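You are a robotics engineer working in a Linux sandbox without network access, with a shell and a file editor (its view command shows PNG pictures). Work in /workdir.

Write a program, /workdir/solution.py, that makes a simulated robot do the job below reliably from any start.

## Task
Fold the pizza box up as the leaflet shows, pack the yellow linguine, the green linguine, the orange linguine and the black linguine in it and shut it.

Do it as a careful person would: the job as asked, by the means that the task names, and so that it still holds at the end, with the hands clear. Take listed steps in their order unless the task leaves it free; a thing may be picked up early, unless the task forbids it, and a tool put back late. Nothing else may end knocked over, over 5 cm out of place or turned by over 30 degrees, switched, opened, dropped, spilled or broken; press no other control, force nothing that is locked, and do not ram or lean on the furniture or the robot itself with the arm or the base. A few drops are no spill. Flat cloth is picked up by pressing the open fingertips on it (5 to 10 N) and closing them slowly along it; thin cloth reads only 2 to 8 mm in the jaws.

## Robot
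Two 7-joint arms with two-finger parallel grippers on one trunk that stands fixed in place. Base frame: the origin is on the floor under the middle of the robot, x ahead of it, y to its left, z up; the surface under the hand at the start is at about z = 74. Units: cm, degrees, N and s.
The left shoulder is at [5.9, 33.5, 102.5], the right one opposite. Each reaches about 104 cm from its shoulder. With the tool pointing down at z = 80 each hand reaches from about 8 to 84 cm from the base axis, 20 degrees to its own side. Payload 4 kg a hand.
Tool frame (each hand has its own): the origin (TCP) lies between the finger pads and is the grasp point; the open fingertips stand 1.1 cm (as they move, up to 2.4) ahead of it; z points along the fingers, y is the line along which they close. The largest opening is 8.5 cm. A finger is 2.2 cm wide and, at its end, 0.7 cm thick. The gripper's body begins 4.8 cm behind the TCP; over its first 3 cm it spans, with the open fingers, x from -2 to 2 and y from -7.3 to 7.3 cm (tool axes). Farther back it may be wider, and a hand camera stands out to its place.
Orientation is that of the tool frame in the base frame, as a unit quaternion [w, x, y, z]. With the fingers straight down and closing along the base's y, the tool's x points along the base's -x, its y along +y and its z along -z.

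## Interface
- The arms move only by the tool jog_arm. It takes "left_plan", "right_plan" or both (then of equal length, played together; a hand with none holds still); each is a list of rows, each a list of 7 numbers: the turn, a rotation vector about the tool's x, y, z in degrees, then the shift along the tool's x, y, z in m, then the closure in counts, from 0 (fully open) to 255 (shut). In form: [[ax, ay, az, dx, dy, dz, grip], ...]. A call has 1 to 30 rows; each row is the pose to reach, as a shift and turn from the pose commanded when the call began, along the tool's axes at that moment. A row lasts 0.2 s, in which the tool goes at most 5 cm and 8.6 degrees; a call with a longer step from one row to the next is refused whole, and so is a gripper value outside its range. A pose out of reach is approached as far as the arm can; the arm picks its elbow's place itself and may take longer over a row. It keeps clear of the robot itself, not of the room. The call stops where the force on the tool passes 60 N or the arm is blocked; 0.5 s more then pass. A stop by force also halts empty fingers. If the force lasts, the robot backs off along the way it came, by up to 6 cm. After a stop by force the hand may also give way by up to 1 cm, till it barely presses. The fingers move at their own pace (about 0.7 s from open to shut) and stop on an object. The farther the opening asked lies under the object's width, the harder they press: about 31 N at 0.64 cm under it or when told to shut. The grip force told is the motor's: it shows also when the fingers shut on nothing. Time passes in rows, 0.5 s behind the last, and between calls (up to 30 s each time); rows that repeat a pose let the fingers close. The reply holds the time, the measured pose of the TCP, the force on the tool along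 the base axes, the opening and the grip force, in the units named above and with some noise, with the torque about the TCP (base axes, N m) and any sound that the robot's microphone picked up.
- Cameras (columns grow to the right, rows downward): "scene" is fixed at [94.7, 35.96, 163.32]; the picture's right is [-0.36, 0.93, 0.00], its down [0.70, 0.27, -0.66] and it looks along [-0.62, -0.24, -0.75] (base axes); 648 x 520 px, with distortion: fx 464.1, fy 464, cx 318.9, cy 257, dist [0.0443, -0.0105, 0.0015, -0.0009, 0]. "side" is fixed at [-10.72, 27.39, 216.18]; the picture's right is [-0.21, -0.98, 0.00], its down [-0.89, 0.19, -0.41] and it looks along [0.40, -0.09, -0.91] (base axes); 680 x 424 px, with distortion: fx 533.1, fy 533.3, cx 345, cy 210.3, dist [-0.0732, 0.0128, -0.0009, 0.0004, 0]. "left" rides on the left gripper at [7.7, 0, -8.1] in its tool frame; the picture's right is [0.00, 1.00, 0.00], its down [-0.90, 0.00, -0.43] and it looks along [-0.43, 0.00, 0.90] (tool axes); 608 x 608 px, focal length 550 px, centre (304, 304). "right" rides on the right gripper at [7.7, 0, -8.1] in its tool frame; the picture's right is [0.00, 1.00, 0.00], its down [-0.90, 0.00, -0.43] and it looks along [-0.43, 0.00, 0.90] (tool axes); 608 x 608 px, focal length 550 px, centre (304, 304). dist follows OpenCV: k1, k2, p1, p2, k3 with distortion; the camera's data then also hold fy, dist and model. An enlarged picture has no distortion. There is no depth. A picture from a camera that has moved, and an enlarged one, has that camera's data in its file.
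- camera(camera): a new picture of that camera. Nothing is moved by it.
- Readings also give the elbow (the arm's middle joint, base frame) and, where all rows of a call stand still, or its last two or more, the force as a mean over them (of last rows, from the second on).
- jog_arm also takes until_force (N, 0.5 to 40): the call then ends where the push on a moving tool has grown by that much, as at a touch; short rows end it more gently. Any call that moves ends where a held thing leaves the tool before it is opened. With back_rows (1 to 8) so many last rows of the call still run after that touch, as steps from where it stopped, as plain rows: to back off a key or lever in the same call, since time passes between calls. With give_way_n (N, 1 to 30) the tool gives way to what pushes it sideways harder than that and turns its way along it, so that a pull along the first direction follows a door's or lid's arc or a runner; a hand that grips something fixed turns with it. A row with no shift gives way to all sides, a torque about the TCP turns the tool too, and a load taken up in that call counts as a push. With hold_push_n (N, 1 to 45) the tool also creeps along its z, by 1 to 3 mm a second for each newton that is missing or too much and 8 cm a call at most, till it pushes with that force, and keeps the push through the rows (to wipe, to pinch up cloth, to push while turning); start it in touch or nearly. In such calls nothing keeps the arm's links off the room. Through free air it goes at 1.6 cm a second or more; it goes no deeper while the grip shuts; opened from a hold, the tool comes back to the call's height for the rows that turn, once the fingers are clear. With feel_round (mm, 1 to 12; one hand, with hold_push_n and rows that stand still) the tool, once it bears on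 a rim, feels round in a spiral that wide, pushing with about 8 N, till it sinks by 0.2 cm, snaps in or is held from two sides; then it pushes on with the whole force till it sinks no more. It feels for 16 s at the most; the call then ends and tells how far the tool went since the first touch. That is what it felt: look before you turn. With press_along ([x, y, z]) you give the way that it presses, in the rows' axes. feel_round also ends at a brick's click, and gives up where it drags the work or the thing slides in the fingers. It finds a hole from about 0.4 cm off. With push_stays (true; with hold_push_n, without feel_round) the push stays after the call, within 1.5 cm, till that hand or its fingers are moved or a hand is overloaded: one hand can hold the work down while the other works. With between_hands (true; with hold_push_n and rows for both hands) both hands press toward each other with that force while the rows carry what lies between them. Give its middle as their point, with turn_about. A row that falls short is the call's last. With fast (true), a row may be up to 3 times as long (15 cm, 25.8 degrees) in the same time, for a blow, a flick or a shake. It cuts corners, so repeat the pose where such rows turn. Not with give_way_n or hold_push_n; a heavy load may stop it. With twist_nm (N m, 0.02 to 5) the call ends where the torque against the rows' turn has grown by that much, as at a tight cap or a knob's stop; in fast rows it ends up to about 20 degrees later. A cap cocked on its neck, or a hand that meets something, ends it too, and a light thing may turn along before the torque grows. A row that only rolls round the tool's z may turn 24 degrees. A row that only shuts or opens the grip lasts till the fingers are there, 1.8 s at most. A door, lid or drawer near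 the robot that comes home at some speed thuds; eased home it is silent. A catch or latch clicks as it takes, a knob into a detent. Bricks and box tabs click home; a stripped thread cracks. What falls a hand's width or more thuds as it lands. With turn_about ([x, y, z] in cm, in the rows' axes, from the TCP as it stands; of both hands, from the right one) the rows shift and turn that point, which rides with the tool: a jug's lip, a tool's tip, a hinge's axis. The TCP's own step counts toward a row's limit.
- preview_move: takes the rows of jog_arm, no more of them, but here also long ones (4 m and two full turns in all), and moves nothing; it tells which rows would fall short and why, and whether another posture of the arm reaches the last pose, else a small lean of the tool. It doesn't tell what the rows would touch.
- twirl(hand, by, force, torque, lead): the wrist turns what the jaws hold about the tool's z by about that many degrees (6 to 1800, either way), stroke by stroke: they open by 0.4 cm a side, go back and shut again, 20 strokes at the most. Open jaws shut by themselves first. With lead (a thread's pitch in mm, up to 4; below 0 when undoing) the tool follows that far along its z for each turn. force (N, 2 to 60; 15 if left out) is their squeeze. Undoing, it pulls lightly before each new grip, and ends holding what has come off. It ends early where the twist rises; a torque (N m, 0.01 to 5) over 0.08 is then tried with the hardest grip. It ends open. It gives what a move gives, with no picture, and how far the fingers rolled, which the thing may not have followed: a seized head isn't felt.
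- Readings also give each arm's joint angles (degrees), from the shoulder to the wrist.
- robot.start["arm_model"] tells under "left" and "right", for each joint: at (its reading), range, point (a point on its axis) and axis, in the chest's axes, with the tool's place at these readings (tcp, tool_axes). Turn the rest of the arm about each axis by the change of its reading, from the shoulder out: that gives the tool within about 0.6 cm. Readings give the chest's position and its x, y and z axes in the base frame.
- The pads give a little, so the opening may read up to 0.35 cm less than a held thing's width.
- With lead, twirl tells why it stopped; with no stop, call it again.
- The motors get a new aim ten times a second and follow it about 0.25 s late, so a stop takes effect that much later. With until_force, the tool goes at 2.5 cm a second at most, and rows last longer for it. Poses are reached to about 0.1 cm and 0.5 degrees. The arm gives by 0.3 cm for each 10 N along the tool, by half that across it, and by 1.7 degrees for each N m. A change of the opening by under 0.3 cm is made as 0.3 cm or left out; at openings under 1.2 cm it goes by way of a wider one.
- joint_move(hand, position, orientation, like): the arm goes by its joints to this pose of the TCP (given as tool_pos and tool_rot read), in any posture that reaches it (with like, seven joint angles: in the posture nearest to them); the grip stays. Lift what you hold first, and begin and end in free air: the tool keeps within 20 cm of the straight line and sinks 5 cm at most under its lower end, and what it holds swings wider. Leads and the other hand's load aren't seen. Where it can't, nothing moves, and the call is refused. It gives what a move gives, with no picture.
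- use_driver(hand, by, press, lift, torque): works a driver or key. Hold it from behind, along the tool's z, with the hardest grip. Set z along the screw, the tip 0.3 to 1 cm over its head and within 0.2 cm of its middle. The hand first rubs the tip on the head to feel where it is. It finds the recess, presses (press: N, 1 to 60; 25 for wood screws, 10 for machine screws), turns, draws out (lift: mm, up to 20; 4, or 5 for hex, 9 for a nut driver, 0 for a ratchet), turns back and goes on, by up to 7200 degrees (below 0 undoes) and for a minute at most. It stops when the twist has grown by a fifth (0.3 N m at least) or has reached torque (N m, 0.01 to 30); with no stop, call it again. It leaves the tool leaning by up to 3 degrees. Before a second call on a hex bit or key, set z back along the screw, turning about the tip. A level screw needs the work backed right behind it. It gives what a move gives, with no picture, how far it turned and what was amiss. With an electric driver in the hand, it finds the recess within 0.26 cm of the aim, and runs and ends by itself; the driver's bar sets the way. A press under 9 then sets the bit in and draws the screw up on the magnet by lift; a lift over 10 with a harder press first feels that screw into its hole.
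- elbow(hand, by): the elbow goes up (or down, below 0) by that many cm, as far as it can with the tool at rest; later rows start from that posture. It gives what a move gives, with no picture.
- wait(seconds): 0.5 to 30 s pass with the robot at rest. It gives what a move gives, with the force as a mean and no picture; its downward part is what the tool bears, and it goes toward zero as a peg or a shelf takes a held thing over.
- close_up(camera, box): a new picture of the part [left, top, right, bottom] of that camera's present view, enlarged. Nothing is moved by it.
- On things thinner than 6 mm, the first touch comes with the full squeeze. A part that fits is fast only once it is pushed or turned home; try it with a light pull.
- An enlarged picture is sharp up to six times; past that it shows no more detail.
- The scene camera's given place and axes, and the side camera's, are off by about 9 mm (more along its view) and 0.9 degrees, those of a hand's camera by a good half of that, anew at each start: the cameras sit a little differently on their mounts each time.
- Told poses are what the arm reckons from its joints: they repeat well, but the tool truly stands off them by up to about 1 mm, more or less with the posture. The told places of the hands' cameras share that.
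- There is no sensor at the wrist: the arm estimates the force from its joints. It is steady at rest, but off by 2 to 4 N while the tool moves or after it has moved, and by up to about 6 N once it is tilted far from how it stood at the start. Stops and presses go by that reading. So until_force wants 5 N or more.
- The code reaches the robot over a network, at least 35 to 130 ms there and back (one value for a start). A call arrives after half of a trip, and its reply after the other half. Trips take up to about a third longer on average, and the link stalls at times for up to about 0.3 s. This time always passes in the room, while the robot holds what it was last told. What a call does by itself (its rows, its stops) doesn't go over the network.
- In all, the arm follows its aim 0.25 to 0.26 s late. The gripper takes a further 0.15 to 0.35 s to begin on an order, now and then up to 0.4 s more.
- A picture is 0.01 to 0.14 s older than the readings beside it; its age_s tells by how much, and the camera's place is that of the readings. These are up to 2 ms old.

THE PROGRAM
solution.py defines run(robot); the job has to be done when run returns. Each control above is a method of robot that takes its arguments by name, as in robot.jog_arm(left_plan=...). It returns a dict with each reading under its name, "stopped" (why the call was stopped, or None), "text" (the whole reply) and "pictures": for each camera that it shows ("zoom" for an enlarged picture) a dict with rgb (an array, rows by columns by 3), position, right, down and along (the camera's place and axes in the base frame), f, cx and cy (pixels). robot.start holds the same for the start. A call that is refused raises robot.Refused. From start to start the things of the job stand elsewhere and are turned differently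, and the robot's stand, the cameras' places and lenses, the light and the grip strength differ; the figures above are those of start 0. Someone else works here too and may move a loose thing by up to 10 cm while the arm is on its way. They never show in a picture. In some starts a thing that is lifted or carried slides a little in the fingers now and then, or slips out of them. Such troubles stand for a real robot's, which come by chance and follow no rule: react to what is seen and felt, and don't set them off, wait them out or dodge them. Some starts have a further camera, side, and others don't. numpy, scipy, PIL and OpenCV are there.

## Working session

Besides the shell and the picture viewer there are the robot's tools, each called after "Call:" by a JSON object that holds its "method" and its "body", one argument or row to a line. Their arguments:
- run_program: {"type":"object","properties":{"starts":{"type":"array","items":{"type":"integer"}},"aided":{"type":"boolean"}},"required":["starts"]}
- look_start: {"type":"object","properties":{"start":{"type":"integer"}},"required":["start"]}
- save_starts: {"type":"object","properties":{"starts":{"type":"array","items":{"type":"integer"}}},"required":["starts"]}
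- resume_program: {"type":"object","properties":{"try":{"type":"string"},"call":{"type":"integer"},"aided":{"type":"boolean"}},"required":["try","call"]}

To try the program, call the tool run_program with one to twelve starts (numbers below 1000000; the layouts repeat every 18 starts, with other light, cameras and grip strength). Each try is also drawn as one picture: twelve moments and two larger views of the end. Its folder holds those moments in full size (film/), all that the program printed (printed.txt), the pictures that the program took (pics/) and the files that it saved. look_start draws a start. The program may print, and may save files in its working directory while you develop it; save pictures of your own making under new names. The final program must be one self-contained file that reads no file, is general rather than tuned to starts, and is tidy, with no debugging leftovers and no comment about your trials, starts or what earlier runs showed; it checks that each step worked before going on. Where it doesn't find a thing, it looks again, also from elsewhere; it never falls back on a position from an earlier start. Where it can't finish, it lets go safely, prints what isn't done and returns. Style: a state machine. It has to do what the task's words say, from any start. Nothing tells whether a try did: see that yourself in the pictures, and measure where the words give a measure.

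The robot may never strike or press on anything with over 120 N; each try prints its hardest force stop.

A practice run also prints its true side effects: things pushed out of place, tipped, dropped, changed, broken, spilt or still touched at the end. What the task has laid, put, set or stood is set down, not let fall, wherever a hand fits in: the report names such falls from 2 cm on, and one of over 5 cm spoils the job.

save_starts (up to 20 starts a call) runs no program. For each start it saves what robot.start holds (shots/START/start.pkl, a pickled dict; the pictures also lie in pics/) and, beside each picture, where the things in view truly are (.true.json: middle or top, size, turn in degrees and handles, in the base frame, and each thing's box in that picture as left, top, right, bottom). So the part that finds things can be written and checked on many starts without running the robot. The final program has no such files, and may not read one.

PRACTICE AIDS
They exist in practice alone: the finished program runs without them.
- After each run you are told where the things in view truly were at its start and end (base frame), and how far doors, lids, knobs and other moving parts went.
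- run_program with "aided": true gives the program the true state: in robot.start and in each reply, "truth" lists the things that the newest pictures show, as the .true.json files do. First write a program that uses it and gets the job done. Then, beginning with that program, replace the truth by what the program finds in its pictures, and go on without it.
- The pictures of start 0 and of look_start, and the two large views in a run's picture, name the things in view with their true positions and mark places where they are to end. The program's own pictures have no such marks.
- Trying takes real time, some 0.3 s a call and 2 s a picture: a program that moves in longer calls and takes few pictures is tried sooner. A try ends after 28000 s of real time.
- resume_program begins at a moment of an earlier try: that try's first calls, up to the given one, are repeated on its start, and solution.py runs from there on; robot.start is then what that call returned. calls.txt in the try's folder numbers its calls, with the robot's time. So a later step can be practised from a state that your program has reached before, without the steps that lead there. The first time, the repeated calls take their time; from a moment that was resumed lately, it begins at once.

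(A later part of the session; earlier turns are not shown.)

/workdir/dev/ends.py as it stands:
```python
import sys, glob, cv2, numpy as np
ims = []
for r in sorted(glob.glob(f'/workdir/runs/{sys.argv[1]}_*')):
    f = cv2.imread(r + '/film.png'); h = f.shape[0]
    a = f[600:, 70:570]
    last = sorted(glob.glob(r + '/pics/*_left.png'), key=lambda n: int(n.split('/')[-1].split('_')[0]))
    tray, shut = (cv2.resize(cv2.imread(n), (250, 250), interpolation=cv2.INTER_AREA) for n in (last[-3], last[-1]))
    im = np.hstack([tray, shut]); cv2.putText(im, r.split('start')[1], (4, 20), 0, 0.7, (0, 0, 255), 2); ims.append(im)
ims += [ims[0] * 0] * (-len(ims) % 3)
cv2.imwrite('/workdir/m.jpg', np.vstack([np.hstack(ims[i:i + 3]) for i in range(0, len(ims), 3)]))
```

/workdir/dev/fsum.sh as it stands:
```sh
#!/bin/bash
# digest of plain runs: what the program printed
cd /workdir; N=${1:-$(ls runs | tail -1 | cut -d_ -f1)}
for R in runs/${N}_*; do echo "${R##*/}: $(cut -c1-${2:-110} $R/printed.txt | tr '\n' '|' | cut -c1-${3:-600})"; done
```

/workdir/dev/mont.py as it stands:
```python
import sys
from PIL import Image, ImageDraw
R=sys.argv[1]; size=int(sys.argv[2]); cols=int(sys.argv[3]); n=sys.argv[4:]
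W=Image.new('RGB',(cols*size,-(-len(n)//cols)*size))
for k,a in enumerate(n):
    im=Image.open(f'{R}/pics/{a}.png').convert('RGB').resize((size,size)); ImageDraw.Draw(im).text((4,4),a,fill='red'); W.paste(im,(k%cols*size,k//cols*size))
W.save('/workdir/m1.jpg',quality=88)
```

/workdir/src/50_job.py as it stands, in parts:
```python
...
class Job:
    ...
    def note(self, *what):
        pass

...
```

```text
truly, at the start (base frame, cm): pizza box middle [41.1, -21.6, 74.1], turned 173.0 degrees; linguine middle [51.0, 19.4, 76.5], turned -104.0 degrees; pizza box inside top [41.0, -21.8, 74.3], turned 173.0 degrees; linguine middle [48.9, 11.1, 76.5], turned -34.0 degrees; linguine middle [59.9, 17.1, 76.5], turned 36.0 degrees; linguine middle [57.8, 8.8, 76.5], turned 106.0 degrees; pizza box left side middle [51.3, -22.8, 74.1], turned to 0.0 degrees (shut 90.0, open 0.0); pizza box left front ear middle [52.6, -11.9, 74.1], turned to -0.0 degrees (shut 90.0, open 0.0); pizza box left back ear middle [50.0, -33.5, 74.1], turned to 0.0 degrees (shut 90.0, open 0.0); pizza box front wall middle [42.3, -10.8, 74.1], turned to -0.0 degrees (shut 90.0, open 0.0); pizza box back wall middle [39.8, -32.4, 74.1], turned to -0.0 degrees (shut 90.0, open 0.0); pizza box wall top middle [42.6, -8.4, 74.1], turned to -0.0 degrees (shut 90.0, open 0.0); pizza box inner wall middle [42.9, -5.9, 74.1], turned to 0.0 degrees (shut 90.0, open 0.0); pizza box right side middle [30.8, -20.4, 74.1], turned to 0.0 degrees (shut 90.0, open 0.0); pizza box right front ear middle [32.1, -9.4, 74.1], turned to -0.0 degrees (shut 90.0, open 0.0); pizza box right back ear middle [29.6, -31.1, 74.1], turned to 0.0 degrees (shut 90.0, open 0.0)
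truly, at the end (base frame, cm): pizza box middle [45.5, -22.3, 74.1], turned -176.0 degrees; linguine middle [49.2, -25.5, 75.8], turned -90.0 degrees; pizza box inside top [45.5, -22.5, 74.3], turned -176.0 degrees; linguine middle [42.4, -26.0, 75.8], turned -30.0 degrees; linguine middle [48.5, -18.9, 75.8], turned 56.0 degrees; linguine middle [41.9, -19.4, 75.8], turned 110.0 degrees; pizza box lid middle [45.6, -22.9, 78.2], turned to 92.3 degrees (shut 90.0, open 0.0); pizza box wall top middle [44.9, -14.0, 78.4], turned to 91.1 degrees (shut 90.0, open 0.0); pizza box right lid wing middle [37.8, -23.2, 76.5], turned to 87.5 degrees (shut 90.0, open 0.0); pizza box right side middle [37.4, -22.9, 76.3], turned to 89.4 degrees (shut 90.0, open 0.0); pizza box right front ear middle [39.5, -14.4, 76.3], turned to 89.5 degrees (shut 90.0, open 0.0); pizza box inner wall middle [44.9, -14.4, 76.3], turned to 88.0 degrees (shut 90.0, open 0.0); pizza box lid flap middle [45.0, -14.7, 76.2], turned to 87.8 degrees (shut 90.0, open 0.0); pizza box front wall middle [44.9, -13.7, 76.3], turned to 89.3 degrees (shut 90.0, open 0.0); pizza box left front ear middle [50.4, -13.6, 76.3], turned to 89.5 degrees (shut 90.0, open 0.0); pizza box right back ear middle [40.4, -31.1, 76.3], turned to 89.5 degrees (shut 90.0, open 0.0)
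truly, parts that move: pizza box left side turns from 90 (shut) to 0 (open) degrees: 0 at the start, 0 to 135.3 on the way, 89.4 at the end; pizza box left front ear turns from 90 (shut) to 0 (open) degrees: -0 at the start, -1.9 to 142.6 on the way, 89.5 at the end; pizza box left back ear turns from 90 (shut) to 0 (open) degrees: 0 at the start, -1.9 to 143 on the way, 89.5 at the end; pizza box front wall turns from 90 (shut) to 0 (open) degrees: -0 at the start, -0.3 to 91.8 on the way, 89.3 at the end; pizza box back wall turns from 90 (shut) to 0 (open) degrees: -0 at the start, -1.3 to 40.7 on the way, 40 at the end; pizza box wall top turns from 90 (shut) to 0 (open) degrees: -0 at the start, -0 to 94 on the way, 91.1 at the end; pizza box inner wall turns from 90 (shut) to 0 (open) degrees: 0 at the start, 0 to 154.8 on the way, 88 at the end; pizza box right side turns from 90 (shut) to 0 (open) degrees: 0 at the start, 0 to 136.7 on the way, 89.4 at the end
the box is folded up, packed and shut

start 814712: the program ran to its end; ended at 1030 s after 642 calls; force stops 0; side effects: none; picture: runs/083_start814712/film.png
truly, at the start (base frame, cm): pizza box middle [40.3, -22.3, 74.1], turned -164.0 degrees; linguine middle [45.4, 13.0, 76.5], turned 106.0 degrees; pizza box inside top [40.4, -22.5, 74.3], turned -164.0 degrees; linguine middle [43.0, 21.3, 76.5], turned 176.0 degrees; linguine middle [36.5, 10.5, 76.5], turned -114.0 degrees; linguine middle [34.2, 18.8, 76.5], turned -44.0 degrees; pasta nest board middle [39.8, 15.9, 74.5], turned -74.0 degrees; pizza box left side middle [50.2, -19.4, 74.1], turned to 0.0 degrees (shut 90.0, open 0.0); pizza box left back ear middle [53.3, -29.7, 74.1], turned to 0.0 degrees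 (shut 90.0, open 0.0); pizza box leaflet middle [72.1, -27.4, 87.3], turned -71.0 degrees; pizza box back wall middle [43.4, -32.7, 74.1], turned to -0.0 degrees (shut 90.0, open 0.0); thumb nut middle [58.5, 30.0, 77.3], turned 90.0 degrees; pizza box left front ear middle [47.1, -8.8, 74.1], turned to -0.0 degrees (shut 90.0, open 0.0); pizza box left lid wing middle [55.4, -40.2, 74.1], turned to 0.0 degrees (shut 90.0, open 0.0); pizza box front wall middle [37.3, -11.9, 74.1], turned to -0.0 degrees (shut 90.0, open 0.0); pizza box lid middle [46.3, -42.6, 74.1], turned to 0.0 degrees (shut 90.0, open 0.0)
truly, at the end (base frame, cm): pizza box middle [38.9, -28.0, 74.1], turned -172.0 degrees; linguine middle [42.6, -30.9, 75.8], turned 109.0 degrees; pizza box inside top [38.9, -28.2, 74.3], turned -172.0 degrees; linguine middle [36.1, -31.7, 75.8], turned 179.0 degrees; linguine middle [41.7, -24.4, 75.8], turned -106.0 degrees; linguine middle [35.0, -25.3, 75.8], turned -37.0 degrees; pizza box lid middle [39.0, -28.5, 78.1], turned to 92.3 degrees (shut 90.0, open 0.0); pizza box wall top middle [37.8, -19.7, 78.4], turned to 90.9 degrees (shut 90.0, open 0.0); pizza box right lid wing middle [31.3, -29.3, 76.5], turned to 87.5 degrees (shut 90.0, open 0.0); pizza box right side middle [30.8, -29.1, 76.3], turned to 89.3 degrees (shut 90.0, open 0.0); pizza box right front ear middle [32.4, -20.5, 76.3], turned to 89.5 degrees (shut 90.0, open 0.0); pizza box inner wall middle [37.8, -20.1, 76.3], turned to 88.1 degrees (shut 90.0, open 0.0); pizza box lid flap middle [37.9, -20.4, 76.1], turned to 87.9 degrees (shut 90.0, open 0.0); pizza box front wall middle [37.7, -19.4, 76.3], turned to 89.3 degrees (shut 90.0, open 0.0); pizza box left front ear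 middle [43.2, -19.0, 76.3], turned to 89.5 degrees (shut 90.0, open 0.0); pizza box right back ear middle [34.4, -37.0, 76.3], turned to 89.5 degrees (shut 90.0, open 0.0)
truly, parts that move: pizza box left side turns from 90 (shut) to 0 (open) degrees: 0 at the start, 0 to 134.9 on the way, 89.3 at the end; pizza box left back ear turns from 90 (shut) to 0 (open) degrees: 0 at the start, -1.4 to 141.3 on the way, 89.5 at the end; pizza box back wall turns from 90 (shut) to 0 (open) degrees: -0 at the start, -1 to 40.4 on the way, 39.6 at the end; pizza box left front ear turns from 90 (shut) to 0 (open) degrees: -0 at the start, -1.4 to 140 on the way, 89.5 at the end; pizza box left lid wing turns from 90 (shut) to 0 (open) degrees: 0 at the start, 0 to 145 on the way, 87.5 at the end; pizza box front wall turns from 90 (shut) to 0 (open) degrees: -0 at the start, -0.2 to 90.7 on the way, 89.3 at the end; pizza box lid turns from 90 (shut) to 0 (open) degrees: 0 at the start, -0.4 to 92.3 on the way, 92.3 at the end; pizza box right side turns from 90 (shut) to 0 (open) degrees: 0 at the start, 0 to 137 on the way, 89.3 at the end
the box is folded up, packed and shut

start 873033: the program ran to its end; ended at 1019 s after 617 calls; force stops 0; side effects: none; picture: runs/083_start873033/film.png
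truly, at the start (base frame, cm): pizza box middle [44.6, -15.7, 74.1], turned -179.0 degrees; linguine middle [49.5, 26.0, 76.5], turned -114.0 degrees; pizza box inside top [44.6, -15.9, 74.3], turned -179.0 degrees; linguine middle [46.0, 18.2, 76.5], turned -44.0 degrees; linguine middle [57.9, 22.2, 76.5], turned 26.0 degrees; linguine middle [54.3, 14.4, 76.5], turned 96.0 degrees; pizza box left side middle [54.9, -15.5, 74.1], turned to 0.0 degrees (shut 90.0, open 0.0); pizza box left front ear middle [54.6, -4.5, 74.1], turned to -0.0 degrees (shut 90.0, open 0.0); pizza box front wall middle [44.3, -4.9, 74.1], turned to -0.0 degrees (shut 90.0, open 0.0); pizza box left back ear middle [55.1, -26.3, 74.1], turned to 0.0 degrees (shut 90.0, open 0.0); press piston middle [60.5, 42.5, 75.4], turned 90.0 degrees; pizza box wall top middle [44.2, -2.4, 74.1], turned to -0.0 degrees (shut 90.0, open 0.0); pizza box back wall middle [44.8, -26.6, 74.1], turned to -0.0 degrees (shut 90.0, open 0.0); thumb nut middle [68.5, 35.0, 77.3], turned 90.0 degrees; thumb nut middle [68.5, 41.0, 77.3], turned 90.0 degrees; pizza box inner wall middle [44.2, 0.0, 74.1], turned to 0.0 degrees (shut 90.0, open 0.0)
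truly, at the end (base frame, cm): pizza box middle [45.2, -25.3, 74.1], turned -176.0 degrees; linguine middle [48.5, -28.6, 75.8], turned -91.0 degrees; pizza box inside top [45.2, -25.4, 74.3], turned -176.0 degrees; linguine middle [42.0, -29.1, 75.8], turned -41.0 degrees; linguine middle [48.0, -22.0, 75.8], turned 57.0 degrees; linguine middle [41.4, -22.5, 75.8], turned 99.0 degrees; pizza box wall top middle [44.6, -16.9, 78.5], turned to 89.7 degrees (shut 90.0, open 0.0); pizza box lid middle [45.2, -25.8, 78.2], turned to 92.1 degrees (shut 90.0, open 0.0); pizza box inner wall middle [44.6, -17.3, 76.3], turned to 89.4 degrees (shut 90.0, open 0.0); pizza box front wall middle [44.6, -16.6, 76.3], turned to 89.3 degrees (shut 90.0, open 0.0); pizza box lid flap middle [44.7, -17.7, 76.2], turned to 88.1 degrees (shut 90.0, open 0.0); pizza box left front ear middle [50.1, -16.5, 76.3], turned to 89.5 degrees (shut 90.0, open 0.0); pizza box right front ear middle [39.2, -17.3, 76.3], turned to 89.5 degrees (shut 90.0, open 0.0); pizza box left lid wing middle [53.0, -25.0, 76.5], turned to 87.5 degrees (shut 90.0, open 0.0); pizza box left side middle [53.4, -24.7, 76.3], turned to 89.3 degrees (shut 90.0, open 0.0); pizza box right lid wing middle [37.5, -26.1, 76.5], turned to 87.5 degrees (shut 90.0, open 0.0)
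truly, parts that move: pizza box left side turns from 90 (shut) to 0 (open) degrees: 0 at the start, 0 to 134.6 on the way, 89.3 at the end; pizza box left front ear turns from 90 (shut) to 0 (open) degrees: -0 at the start, -0.9 to 141.8 on the way, 89.5 at the end; pizza box front wall turns from 90 (shut) to 0 (open) degrees: -0 at the start, -0.3 to 91.5 on the way, 89.3 at the end; pizza box left back ear turns from 90 (shut) to 0 (open) degrees: 0 at the start, -0.8 to 140.8 on the way, 89.5 at the end; pizza box wall top turns from 90 (shut) to 0 (open) degrees: -0 at the start, -0 to 94 on the way, 89.7 at the end; pizza box back wall turns from 90 (shut) to 0 (open) degrees: -0 at the start, -1.1 to 40.1 on the way, 39.2 at the end; pizza box inner wall turns from 90 (shut) to 0 (open) degrees: 0 at the start, 0 to 154.8 on the way, 89.4 at the end; pizza box right side turns from 90 (shut) to 0 (open) degrees: 0 at the start, 0 to 136.1 on the way, 89.3 at the end
the box is folded up, packed and shut

start 769390: the program ran to its end; ended at 1053 s after 653 calls; force stops 0; side effects: none; picture: runs/083_start769390/film.png
truly, at the start (base frame, cm): pizza box middle [57.2, -24.3, 74.1], turned 156.0 degrees; linguine middle [47.5, 12.2, 76.5], turned -86.0 degrees; pizza box inside top [57.1, -24.5, 74.3], turned 156.0 degrees; linguine middle [48.2, 3.6, 76.5], turned -16.0 degrees; linguine middle [56.7, 12.9, 76.5], turned 54.0 degrees; linguine middle [57.4, 4.4, 76.5], turned 124.0 degrees; pasta nest board middle [52.4, 8.3, 74.5], turned 94.0 degrees; thumb nut middle [68.5, 30.0, 77.3], turned 90.0 degrees; pizza box right side middle [47.7, -20.2, 74.1], turned to 0.0 degrees (shut 90.0, open 0.0); pizza box right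 back ear middle [43.4, -30.0, 74.1], turned to 0.0 degrees (shut 90.0, open 0.0); thumb nut middle [68.5, 36.0, 77.3], turned 90.0 degrees; pizza box right front ear middle [52.2, -10.1, 74.1], turned to -0.0 degrees (shut 90.0, open 0.0); napkin middle [78.1, 9.7, 75.7], its own corners [[82.5, 12.3, 74.1], [87.5, 6.0, 74.1], [75.9, 3.2, 74.1], [71.5, 18.5, 74.1]], 27% lying open; pizza box back wall middle [52.8, -34.2, 74.1], turned to -0.0 degrees (shut 90.0, open 0.0); press spindle middle [75.5, 33.0, 78.2], turned 90.0 degrees; pizza box inner wall middle [63.5, -9.9, 74.1], turned to 0.0 degrees (shut 90.0, open 0.0)
truly, at the end (base frame, cm): pizza box middle [46.4, -23.6, 74.1], turned -180.0 degrees; linguine middle [49.8, -27.1, 75.8], turned -85.0 degrees; pizza box inside top [46.4, -23.8, 74.3], turned -180.0 degrees; linguine middle [43.3, -27.2, 75.8], turned -16.0 degrees; linguine middle [49.5, -20.3, 75.8], turned 55.0 degrees; linguine middle [43.0, -20.4, 75.8], turned 125.0 degrees; pizza box wall top middle [46.4, -15.3, 78.5], turned to 90.1 degrees (shut 90.0, open 0.0); pizza box lid middle [46.4, -24.2, 78.1], turned to 93.4 degrees (shut 90.0, open 0.0); pizza box inner wall middle [46.4, -15.7, 76.3], turned to 88.9 degrees (shut 90.0, open 0.0); pizza box front wall middle [46.4, -15.0, 76.3], turned to 89.3 degrees (shut 90.0, open 0.0); pizza box lid flap middle [46.4, -16.1, 76.1], turned to 86.5 degrees (shut 90.0, open 0.0); pizza box left front ear middle [51.8, -15.3, 76.3], turned to 89.5 degrees (shut 90.0, open 0.0); pizza box left lid wing middle [54.2, -24.0, 76.5], turned to 87.5 degrees (shut 90.0, open 0.0); pizza box left side middle [54.6, -23.6, 76.3], turned to 89.4 degrees (shut 90.0, open 0.0); pizza box right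 lid wing middle [38.6, -24.1, 76.5], turned to 87.5 degrees (shut 90.0, open 0.0); pizza box right side middle [38.2, -23.7, 76.3], turned to 89.4 degrees (shut 90.0, open 0.0)
truly, parts that move: pizza box right side turns from 90 (shut) to 0 (open) degrees: 0 at the start, 0 to 134.1 on the way, 89.4 at the end; pizza box right back ear turns from 90 (shut) to 0 (open) degrees: 0 at the start, -0.2 to 140.8 on the way, 89.5 at the end; pizza box right front ear turns from 90 (shut) to 0 (open) degrees: -0 at the start, -0.2 to 141.7 on the way, 89.5 at the end; pizza box back wall turns from 90 (shut) to 0 (open) degrees: -0 at the start, -1.3 to 90.6 on the way, 88.8 at the end; pizza box inner wall turns from 90 (shut) to 0 (open) degrees: 0 at the start, 0 to 154.8 on the way, 88.9 at the end; pizza box wall top turns from 90 (shut) to 0 (open) degrees: -0 at the start, -0.1 to 94.1 on the way, 90.1 at the end; pizza box right lid wing turns from 90 (shut) to 0 (open) degrees: 0 at the start, 0 to 143.3 on the way, 87.5 at the end; pizza box front wall turns from 90 (shut) to 0 (open) degrees: -0 at the start, -0.2 to 91.7 on the way, 89.3 at the end
the box is folded up, packed and shut

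start 625481: the program ran to its end; ended at 1100 s after 678 calls; force stops 0; side effects: none; picture: runs/083_start625481/film.png
truly, at the start (base frame, cm): pizza box middle [39.8, -17.9, 74.1], turned 170.0 degrees; linguine middle [28.1, 17.7, 76.5], turned -114.0 degrees; pizza box inside top [39.7, -18.1, 74.3], turned 170.0 degrees; linguine middle [24.6, 9.9, 76.5], turned -44.0 degrees; linguine middle [36.5, 14.0, 76.5], turned 26.0 degrees; linguine middle [33.0, 6.1, 76.5], turned 96.0 degrees; pizza box leaflet middle [65.7, -29.7, 87.3], turned -98.0 degrees; pizza box left side middle [49.9, -19.7, 74.1], turned to 0.0 degrees (shut 90.0, open 0.0); pizza box left back ear middle [48.1, -30.3, 74.1], turned to 0.0 degrees (shut 90.0, open 0.0); pizza box left front ear middle [51.8, -8.8, 74.1], turned to -0.0 degrees (shut 90.0, open 0.0); pizza box back wall middle [37.9, -28.6, 74.1], turned to -0.0 degrees (shut 90.0, open 0.0); pizza box front wall middle [41.6, -7.3, 74.1], turned to -0.0 degrees (shut 90.0, open 0.0); pizza box wall top middle [42.1, -4.8, 74.1], turned to -0.0 degrees (shut 90.0, open 0.0); pizza box inner wall middle [42.5, -2.4, 74.1], turned to 0.0 degrees (shut 90.0, open 0.0); thumb nut middle [58.5, 25.0, 77.3], turned 90.0 degrees; pasta nest board middle [30.6, 11.9, 74.5], turned 66.0 degrees
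truly, at the end (base frame, cm): pizza box middle [38.5, -23.0, 74.1], turned 177.0 degrees; linguine middle [41.3, -26.8, 75.8], turned 168.0 degrees; pizza box inside top [38.5, -23.2, 74.3], turned 177.0 degrees; linguine middle [34.9, -26.3, 75.8], turned -46.0 degrees; linguine middle [41.8, -19.9, 75.8], turned 50.0 degrees; linguine middle [35.2, -19.7, 75.8], turned 93.0 degrees; pizza box lid middle [38.5, -23.6, 78.1], turned to 93.5 degrees (shut 90.0, open 0.0); pizza box wall top middle [38.9, -14.7, 78.5], turned to 84.8 degrees (shut 90.0, open 0.0); pizza box right lid wing middle [30.7, -23.0, 76.5], turned to 87.5 degrees (shut 90.0, open 0.0); pizza box right side middle [30.3, -22.6, 76.3], turned to 89.5 degrees (shut 90.0, open 0.0); pizza box right front ear middle [33.5, -14.4, 76.3], turned to 89.5 degrees (shut 90.0, open 0.0); pizza box inner wall middle [38.9, -15.0, 76.4], turned to 95.3 degrees (shut 90.0, open 0.0); pizza box lid flap middle [38.9, -15.4, 76.1], turned to 85.1 degrees (shut 90.0, open 0.0); pizza box front wall middle [38.9, -14.4, 76.3], turned to 89.4 degrees (shut 90.0, open 0.0); pizza box left front ear middle [44.4, -15.0, 76.3], turned to 89.5 degrees (shut 90.0, open 0.0); pizza box right back ear middle [32.3, -31.1, 76.3], turned to 89.4 degrees (shut 90.0, open 0.0)
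truly, parts that move: pizza box left side turns from 90 (shut) to 0 (open) degrees: 0 at the start, 0 to 135.1 on the way, 89.5 at the end; pizza box left back ear turns from 90 (shut) to 0 (open) degrees: 0 at the start, -1.7 to 143.3 on the way, 89.4 at the end; pizza box left front ear turns from 90 (shut) to 0 (open) degrees: -0 at the start, -1.7 to 141.6 on the way, 89.5 at the end; pizza box back wall turns from 90 (shut) to 0 (open) degrees: -0 at the start, -1.1 to 39.1 on the way, 38.4 at the end; pizza box front wall turns from 90 (shut) to 0 (open) degrees: -0 at the start, -0.3 to 91.6 on the way, 89.4 at the end; pizza box wall top turns from 90 (shut) to 0 (open) degrees: -0 at the start, -0 to 93.9 on the way, 84.8 at the end; pizza box inner wall turns from 90 (shut) to 0 (open) degrees: 0 at the start, 0 to 154.8 on the way, 95.3 at the end; pizza box left lid wing turns from 90 (shut) to 0 (open) degrees: 0 at the start, 0 to 146.8 on the way, 87.5 at the end
the box is folded up, packed and shut

start 34418: the program ran to its end; ended at 1043 s after 642 calls; force stops 0; side effects: none; picture: runs/083_start34418/film.png
truly, at the start (base frame, cm): pizza box middle [47.7, -26.6, 74.1], turned 152.0 degrees; linguine middle [45.0, 14.1, 76.5], turned -132.0 degrees; pizza box inside top [47.6, -26.8, 74.3], turned 152.0 degrees; linguine middle [39.3, 7.7, 76.5], turned -62.0 degrees; linguine middle [51.9, 8.0, 76.5], turned 8.0 degrees; linguine middle [46.2, 1.6, 76.5], turned 78.0 degrees; pizza box left side middle [56.8, -31.4, 74.1], turned to 0.0 degrees (shut 90.0, open 0.0); pizza box left back ear middle [51.7, -40.9, 74.1], turned to 0.0 degrees (shut 90.0, open 0.0); pasta nest board middle [45.6, 7.8, 74.5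], turned 48.0 degrees; pizza box back wall middle [42.6, -36.2, 74.1], turned to -0.0 degrees (shut 90.0, open 0.0); thumb nut middle [68.5, 20.0, 77.3], turned 90.0 degrees; pizza box left front ear middle [61.9, -21.7, 74.1], turned to -0.0 degrees (shut 90.0, open 0.0); pizza box left lid wing middle [46.0, -49.9, 74.1], turned to 0.0 degrees (shut 90.0, open 0.0); press piston middle [60.5, 27.5, 75.4], turned 90.0 degrees; thumb nut middle [68.5, 26.0, 77.3], turned 90.0 degrees; pizza box front wall middle [52.7, -17.0, 74.1], turned to -0.0 degrees (shut 90.0, open 0.0)
truly, at the end (base frame, cm): pizza box middle [46.7, -25.6, 74.1], turned -179.0 degrees; linguine middle [49.9, -28.9, 75.8], turned -90.0 degrees; pizza box inside top [46.7, -25.7, 74.3], turned -179.0 degrees; linguine middle [43.3, -29.2, 75.8], turned -62.0 degrees; linguine middle [49.7, -22.3, 75.8], turned 51.0 degrees; linguine middle [43.1, -22.6, 75.8], turned 80.0 degrees; pizza box wall top middle [46.6, -17.2, 78.5], turned to 88.8 degrees (shut 90.0, open 0.0); pizza box lid middle [46.7, -26.1, 78.1], turned to 92.7 degrees (shut 90.0, open 0.0); pizza box right lid wing middle [38.9, -26.0, 76.5], turned to 87.5 degrees (shut 90.0, open 0.0); pizza box right front ear middle [41.1, -17.3, 76.3], turned to 89.5 degrees (shut 90.0, open 0.0); pizza box right side middle [38.5, -25.7, 76.3], turned to 89.4 degrees (shut 90.0, open 0.0); pizza box inner wall middle [46.6, -17.6, 76.3], turned to 90.2 degrees (shut 90.0, open 0.0); pizza box front wall middle [46.6, -16.9, 76.3], turned to 89.3 degrees (shut 90.0, open 0.0); pizza box lid flap middle [46.6, -17.9, 76.1], turned to 87.4 degrees (shut 90.0, open 0.0); pizza box left front ear middle [52.0, -17.1, 76.3], turned to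 89.5 degrees (shut 90.0, open 0.0); pizza box right back ear middle [41.0, -33.9, 76.3], turned to 90.2 degrees (shut 90.0, open 0.0)
truly, parts that move: pizza box left side turns from 90 (shut) to 0 (open) degrees: 0 at the start, 0 to 134.9 on the way, 89.4 at the end; pizza box left back ear turns from 90 (shut) to 0 (open) degrees: 0 at the start, -1.2 to 141.7 on the way, 90.2 at the end; pizza box back wall turns from 90 (shut) to 0 (open) degrees: -0 at the start, -1.3 to 90.6 on the way, 89.5 at the end; pizza box left front ear turns from 90 (shut) to 0 (open) degrees: -0 at the start, -1.3 to 138 on the way, 89.5 at the end; pizza box left lid wing turns from 90 (shut) to 0 (open) degrees: 0 at the start, 0 to 145.3 on the way, 87.5 at the end; pizza box front wall turns from 90 (shut) to 0 (open) degrees: -0 at the start, -0.2 to 92.2 on the way, 89.3 at the end; pizza box lid turns from 90 (shut) to 0 (open) degrees: 0 at the start, -1.2 to 93.3 on the way, 92.7 at the end; pizza box right side turns from 90 (shut) to 0 (open) degrees: 0 at the start, 0 to 135 on the way, 89.4 at the end
the box is folded up, packed and shut

start 549494: the program ran to its end; ended at 1001 s after 634 calls; force stops 0; side effects: none; picture: runs/083_start549494/film.png
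truly, at the start (base frame, cm): pizza box middle [51.5, -4.1, 74.1], turned -160.0 degrees; linguine middle [44.8, 21.7, 76.5], turned 12.0 degrees; pizza box inside top [51.6, -4.3, 74.3], turned -160.0 degrees; linguine middle [53.2, 23.4, 76.5], turned 82.0 degrees; linguine middle [42.9, 30.7, 76.5], turned 152.0 degrees; linguine middle [51.3, 32.5, 76.5], turned -138.0 degrees; press piston middle [60.5, 42.5, 75.4], turned 90.0 degrees; pasta nest board middle [48.1, 27.1, 74.5], turned -168.0 degrees; thumb nut middle [68.5, 41.0, 77.3], turned 90.0 degrees; thumb nut middle [68.5, 35.0, 77.3], turned 90.0 degrees; press bridge middle [60.0, 54.5, 74.7], turned -90.0 degrees; pizza box right side middle [41.8, -7.6, 74.1], turned to 0.0 degrees (shut 90.0, open 0.0); pizza box right front ear middle [38.1, 2.8, 74.1], turned to -0.0 degrees (shut 90.0, open 0.0); press spindle middle [75.5, 38.0, 78.2], turned 90.0 degrees; pizza box front wall middle [47.8, 6.1, 74.1], turned to -0.0 degrees (shut 90.0, open 0.0); pizza box right back ear middle [45.5, -17.7, 74.1], turned to 0.0 degrees (shut 90.0, open 0.0)
truly, at the end (base frame, cm): pizza box middle [46.9, -14.4, 74.1], turned -179.0 degrees; linguine middle [50.0, -17.8, 75.8], turned 3.0 degrees; pizza box inside top [46.9, -14.6, 74.3], turned -179.0 degrees; linguine middle [43.5, -18.0, 75.8], turned 82.0 degrees; linguine middle [50.3, -11.1, 75.8], turned 142.0 degrees; linguine middle [43.5, -11.3, 75.8], turned -138.0 degrees; pizza box lid middle [46.9, -14.9, 78.2], turned to 92.2 degrees (shut 90.0, open 0.0); pizza box wall top middle [46.8, -6.1, 78.5], turned to 85.2 degrees (shut 90.0, open 0.0); pizza box right lid wing middle [39.1, -14.8, 76.5], turned to 87.5 degrees (shut 90.0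, open 0.0); pizza box right side middle [38.7, -14.5, 76.3], turned to 89.3 degrees (shut 90.0, open 0.0); pizza box right front ear middle [41.3, -6.1, 76.3], turned to 89.5 degrees (shut 90.0, open 0.0); pizza box inner wall middle [46.8, -6.4, 76.4], turned to 95.3 degrees (shut 90.0, open 0.0); pizza box lid flap middle [46.8, -6.7, 76.1], turned to 86.3 degrees (shut 90.0, open 0.0); pizza box front wall middle [46.8, -5.7, 76.3], turned to 89.4 degrees (shut 90.0, open 0.0); pizza box left front ear middle [52.3, -6.0, 76.3], turned to 89.5 degrees (shut 90.0, open 0.0); pizza box right back ear middle [41.3, -22.8, 76.3], turned to 89.5 degrees (shut 90.0, open 0.0)
truly, parts that move: pizza box right side turns from 90 (shut) to 0 (open) degrees: 0 at the start, 0 to 136.3 on the way, 89.3 at the end; pizza box right front ear turns from 90 (shut) to 0 (open) degrees: -0 at the start, -3.9 to 140.8 on the way, 89.5 at the end; pizza box front wall turns from 90 (shut) to 0 (open) degrees: -0 at the start, -0.2 to 91.6 on the way, 89.4 at the end; pizza box right back ear turns from 90 (shut) to 0 (open) degrees: 0 at the start, -3.9 to 137.6 on the way, 89.5 at the end; pizza box right lid wing turns from 90 (shut) to 0 (open) degrees: 0 at the start, 0 to 144.1 on the way, 87.5 at the end; pizza box inner wall turns from 90 (shut) to 0 (open) degrees: 0 at the start, 0 to 154.9 on the way, 95.3 at the end; pizza box wall top turns from 90 (shut) to 0 (open) degrees: -0 at the start, -0 to 94.4 on the way, 85.2 at the end; pizza box left front ear turns from 90 (shut) to 0 (open) degrees: -0 at the start, -0.4 to 143.9 on the way, 89.5 at the end
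the box is folded up, packed and shut

start 293994: the program ran to its end; ended at 1088 s after 688 calls; force stops 0; side effects: none; picture: runs/083_start293994/film.png
truly, at the start (base frame, cm): pizza box middle [38.1, -6.5, 74.1], turned -167.0 degrees; linguine middle [44.1, 33.6, 76.5], turned 148.0 degrees; pizza box inside top [38.1, -6.7, 74.3], turned -167.0 degrees; linguine middle [36.8, 38.1, 76.5], turned -142.0 degrees; linguine middle [39.2, 25.8, 76.5], turned -72.0 degrees; linguine middle [31.9, 30.3, 76.5], turned -2.0 degrees; pizza box front wall middle [35.6, 4.0, 74.1], turned to -0.0 degrees (shut 90.0, open 0.0); pizza box wall top middle [35.0, 6.4, 74.1], turned to -0.0 degrees (shut 90.0, open 0.0); pizza box inner wall middle [34.5, 8.8, 74.1], turned to 0.0 degrees (shut 90.0, open 0.0); pizza box left front ear middle [45.6, 6.6, 74.1], turned to -0.0 degrees (shut 90.0, open 0.0); pizza box left side middle [48.1, -4.2, 74.1], turned to 0.0 degrees (shut 90.0, open 0.0); pizza box right front ear middle [25.5, 1.9, 74.1], turned to -0.0 degrees (shut 90.0, open 0.0); pizza box right side middle [28.0, -8.9, 74.1], turned to 0.0 degrees (shut 90.0, open 0.0); pizza box back wall middle [40.5, -17.1, 74.1], turned to -0.0 degrees (shut 90.0, open 0.0); pizza box left back ear middle [50.5, -14.7, 74.1], turned to 0.0 degrees (shut 90.0, open 0.0); pizza box right back ear middle [30.5, -19.3, 74.1], turned to 0.0 degrees (shut 90.0, open 0.0)
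truly, at the end (base frame, cm): pizza box middle [39.6, -14.5, 74.1], turned -178.0 degrees; linguine middle [42.9, -17.9, 75.8], turned 170.0 degrees; pizza box inside top [39.6, -14.7, 74.3], turned -178.0 degrees; linguine middle [36.1, -18.0, 75.8], turned -120.0 degrees; linguine middle [42.8, -11.2, 75.8], turned -69.0 degrees; linguine middle [36.2, -11.3, 75.8], turned 33.0 degrees; pizza box lid middle [39.6, -15.0, 78.1], turned to 92.3 degrees (shut 90.0, open 0.0); pizza box wall top middle [39.3, -6.1, 78.4], turned to 91.4 degrees (shut 90.0, open 0.0); pizza box left lid wing middle [47.4, -14.5, 76.5], turned to 87.5 degrees (shut 90.0, open 0.0); pizza box left side middle [47.8, -14.2, 76.3], turned to 89.4 degrees (shut 90.0, open 0.0); pizza box left front ear middle [44.8, -6.0, 76.3], turned to 89.5 degrees (shut 90.0, open 0.0); pizza box inner wall middle [39.3, -6.5, 76.3], turned to 87.7 degrees (shut 90.0, open 0.0); pizza box lid flap middle [39.4, -6.9, 76.1], turned to 87.9 degrees (shut 90.0, open 0.0); pizza box front wall middle [39.3, -5.8, 76.3], turned to 89.3 degrees (shut 90.0, open 0.0); pizza box right front ear middle [33.9, -6.3, 76.3], turned to 89.5 degrees (shut 90.0, open 0.0); pizza box left back ear middle [45.6, -22.6, 76.3], turned to 89.5 degrees (shut 90.0, open 0.0)
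truly, parts that move: pizza box front wall turns from 90 (shut) to 0 (open) degrees: -0 at the start, -0.3 to 91.5 on the way, 89.3 at the end; pizza box wall top turns from 90 (shut) to 0 (open) degrees: -0 at the start, -0 to 94.2 on the way, 91.4 at the end; pizza box inner wall turns from 90 (shut) to 0 (open) degrees: 0 at the start, 0 to 154.8 on the way, 87.7 at the end; pizza box left front ear turns from 90 (shut) to 0 (open) degrees: -0 at the start, -1.2 to 140.3 on the way, 89.5 at the end; pizza box left side turns from 90 (shut) to 0 (open) degrees: 0 at the start, 0 to 134.8 on the way, 89.4 at the end; pizza box right front ear turns from 90 (shut) to 0 (open) degrees: -0 at the start, -4.9 to 141.8 on the way, 89.5 at the end; pizza box right side turns from 90 (shut) to 0 (open) degrees: 0 at the start, 0 to 136.8 on the way, 89.4 at the end; pizza box back wall turns from 90 (shut) to 0 (open) degrees: -0 at the start, -1.4 to 40.2 on the way, 39.8 at the end
pack: stopped in row 10 (left hand): the held thing left the tool; the commanded pose is now the measured one
the box is folded up, packed and shut

start 765777: the program ran to its end; ended at 1045 s after 633 calls; force stops 0; side effects: none; picture: runs/083_start765777/film.png
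truly, at the start (base frame, cm): pizza box middle [51.9, -17.5, 74.1], turned 156.0 degrees; linguine middle [61.7, 11.6, 76.5], turned 80.0 degrees; pizza box inside top [51.8, -17.6, 74.3], turned 156.0 degrees; linguine middle [63.3, 20.1, 76.5], turned 150.0 degrees; linguine middle [52.7, 13.3, 76.5], turned -140.0 degrees; linguine middle [54.2, 21.7, 76.5], turned -70.0 degrees; press piston middle [65.5, 37.5, 75.4], turned 90.0 degrees; thumb nut middle [73.5, 30.0, 77.3], turned 90.0 degrees; thumb nut middle [73.5, 36.0, 77.3], turned 90.0 degrees; pasta nest board middle [58.0, 16.7, 74.5], turned -100.0 degrees; press spindle middle [80.5, 33.0, 78.2], turned 90.0 degrees; press bridge middle [65.0, 49.5, 74.7], turned -90.0 degrees; pizza box back wall middle [47.5, -27.4, 74.1], turned to -0.0 degrees (shut 90.0, open 0.0); pizza box right side middle [42.4, -13.3, 74.1], turned to 0.0 degrees (shut 90.0, open 0.0); pizza box left side middle [61.3, -21.7, 74.1], turned to 0.0 degrees (shut 90.0, open 0.0); pizza box right back ear middle [38.1, -23.1, 74.1], turned to 0.0 degrees (shut 90.0, open 0.0)
truly, at the end (base frame, cm): pizza box middle [50.8, -19.2, 74.1], turned 180.0 degrees; linguine middle [53.8, -22.7, 75.8], turned 89.0 degrees; pizza box inside top [50.8, -19.4, 74.3], turned 180.0 degrees; linguine middle [47.6, -22.7, 75.8], turned 149.0 degrees; linguine middle [54.0, -16.0, 75.8], turned -131.0 degrees; linguine middle [47.4, -16.2, 75.8], turned -70.0 degrees; pizza box lid middle [50.8, -19.7, 78.1], turned to 92.3 degrees (shut 90.0, open 0.0); pizza box wall top middle [50.8, -10.8, 78.4], turned to 91.0 degrees (shut 90.0, open 0.0); pizza box right lid wing middle [43.0, -19.4, 76.5], turned to 87.5 degrees (shut 90.0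, open 0.0); pizza box right side middle [42.6, -19.2, 76.3], turned to 89.3 degrees (shut 90.0, open 0.0); pizza box right front ear middle [45.3, -10.8, 76.3], turned to 89.5 degrees (shut 90.0, open 0.0); pizza box inner wall middle [50.8, -11.2, 76.3], turned to 88.1 degrees (shut 90.0, open 0.0); pizza box lid flap middle [50.8, -11.6, 76.1], turned to 87.9 degrees (shut 90.0, open 0.0); pizza box front wall middle [50.8, -10.5, 76.3], turned to 89.3 degrees (shut 90.0, open 0.0); pizza box right back ear middle [45.0, -27.5, 76.3], turned to 89.5 degrees (shut 90.0, open 0.0); pizza box left front ear middle [56.3, -10.9, 76.3], turned to 89.5 degrees (shut 90.0, open 0.0)
truly, parts that move: pizza box back wall turns from 90 (shut) to 0 (open) degrees: -0 at the start, -1.5 to 40.3 on the way, 39.3 at the end; pizza box right side turns from 90 (shut) to 0 (open) degrees: 0 at the start, 0 to 134.6 on the way, 89.3 at the end; pizza box left side turns from 90 (shut) to 0 (open) degrees: 0 at the start, 0 to 134.8 on the way, 89.3 at the end; pizza box right back ear turns from 90 (shut) to 0 (open) degrees: 0 at the start, -0.7 to 145 on the way, 89.5 at the end; pizza box left back ear turns from 90 (shut) to 0 (open) degrees: 0 at the start, -1.2 to 143 on the way, 89.5 at the end; pizza box lid turns from 90 (shut) to 0 (open) degrees: 0 at the start, -0.5 to 92.3 on the way, 92.3 at the end; pizza box right lid wing turns from 90 (shut) to 0 (open) degrees: 0 at the start, 0 to 145.1 on the way, 87.5 at the end; pizza box left lid wing turns from 90 (shut) to 0 (open) degrees: 0 at the start, 0 to 147 on the way, 87.5 at the end
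the box is folded up, packed and shut
```

```bash
cd /workdir && dev/fsum.sh 083 && python3 dev/ends.py 083
```

```text
083_start293994: pack: stopped in row 10 (left hand): the held thing left the tool; the commanded pose is now the measured one|the box is folded up, packed and shut|
083_start301540: the box is folded up, packed and shut|
083_start34418: the box is folded up, packed and shut|
083_start423156: the box is folded up, packed and shut|
083_start549494: the box is folded up, packed and shut|
083_start625481: the box is folded up, packed and shut|
083_start735020: the box is folded up, packed and shut|
083_start765777: the box is folded up, packed and shut|
083_start769390: the box is folded up, packed and shut|
083_start814712: the box is folded up, packed and shut|
083_start873033: the box is folded up, packed and shut|
083_start875255: the box is folded up, packed and shut|
```

View /workdir/m.jpg

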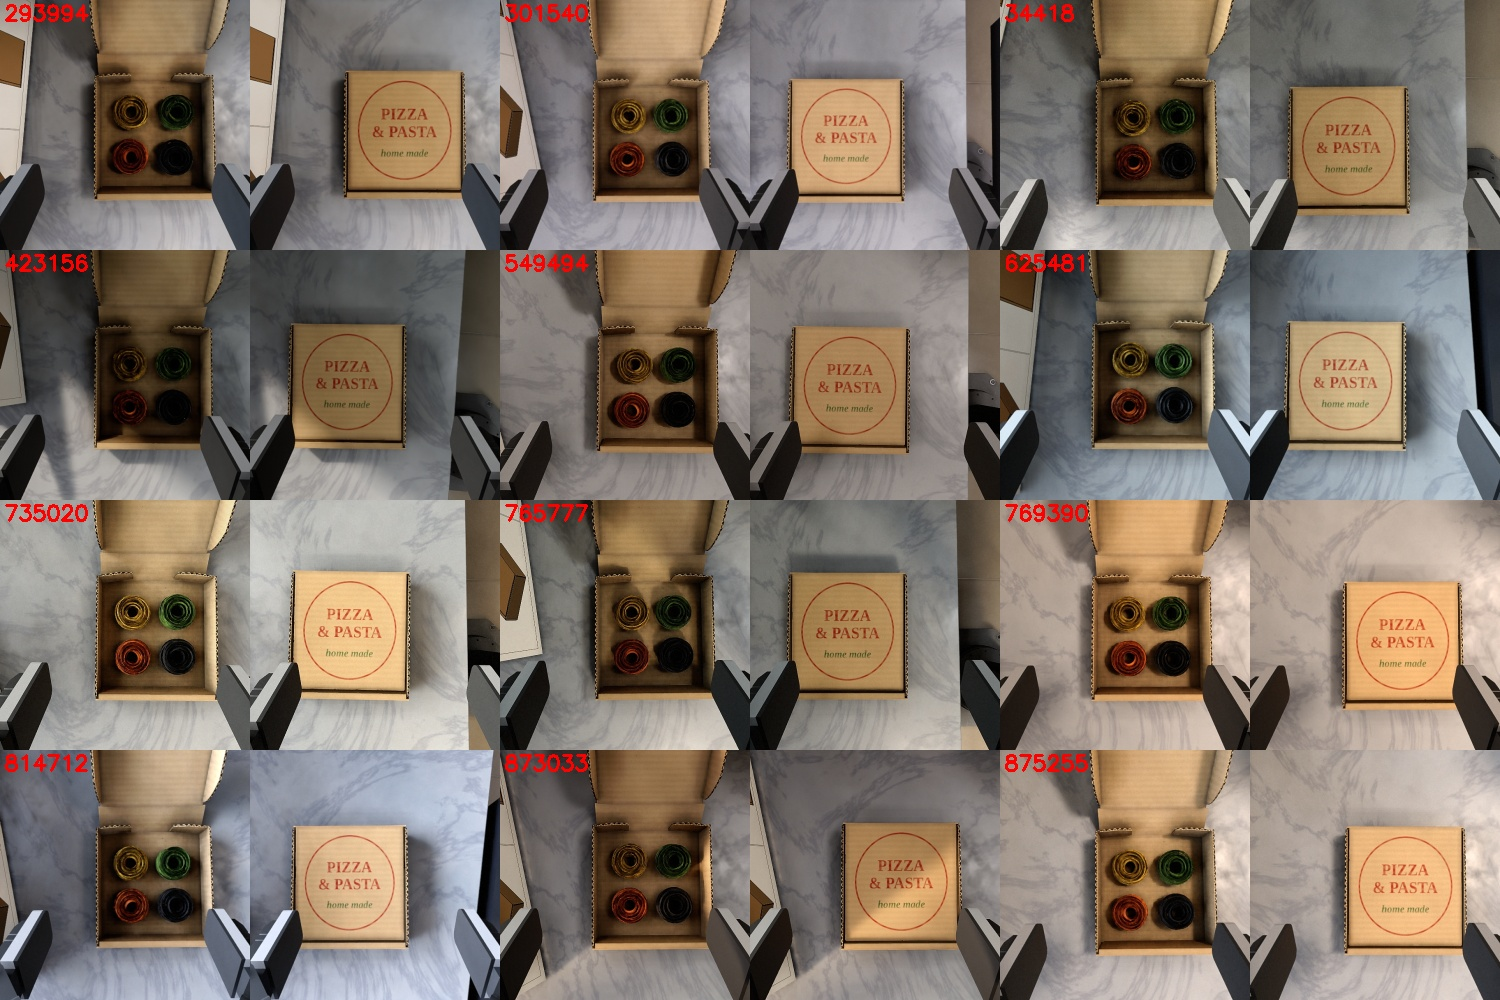

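```bash
cd /workdir; cmp solution.py runs/083_start293994/solution.py && echo "delivered = tested"; grep -n -c "open(\|truth\|pickle\|note(" solution.py; R=runs/083_start293994; P=$(ls $R/pics | grep "left.png" | sort -n | tail -14 | head -12 | sed 's/.png//' | tr '\n' ' '); python3 dev/mont.py $R 190 6 $P
```

```text
delivered = tested
0
```

View /workdir/m1.jpg

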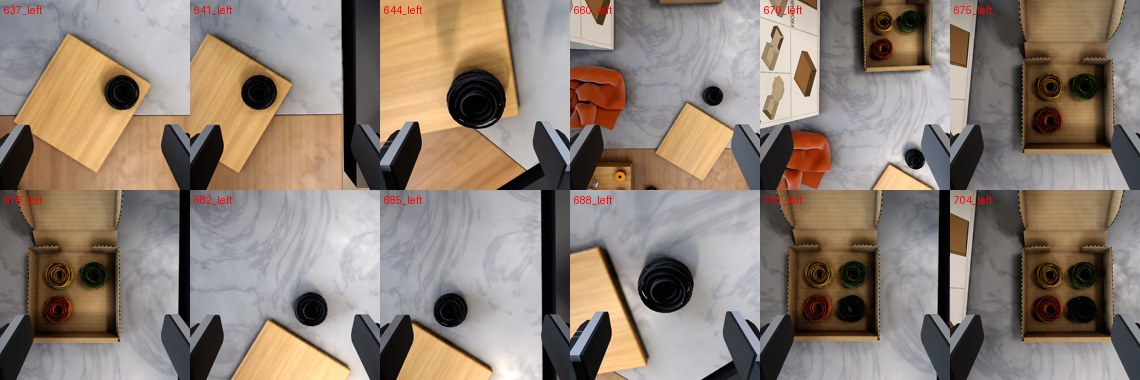

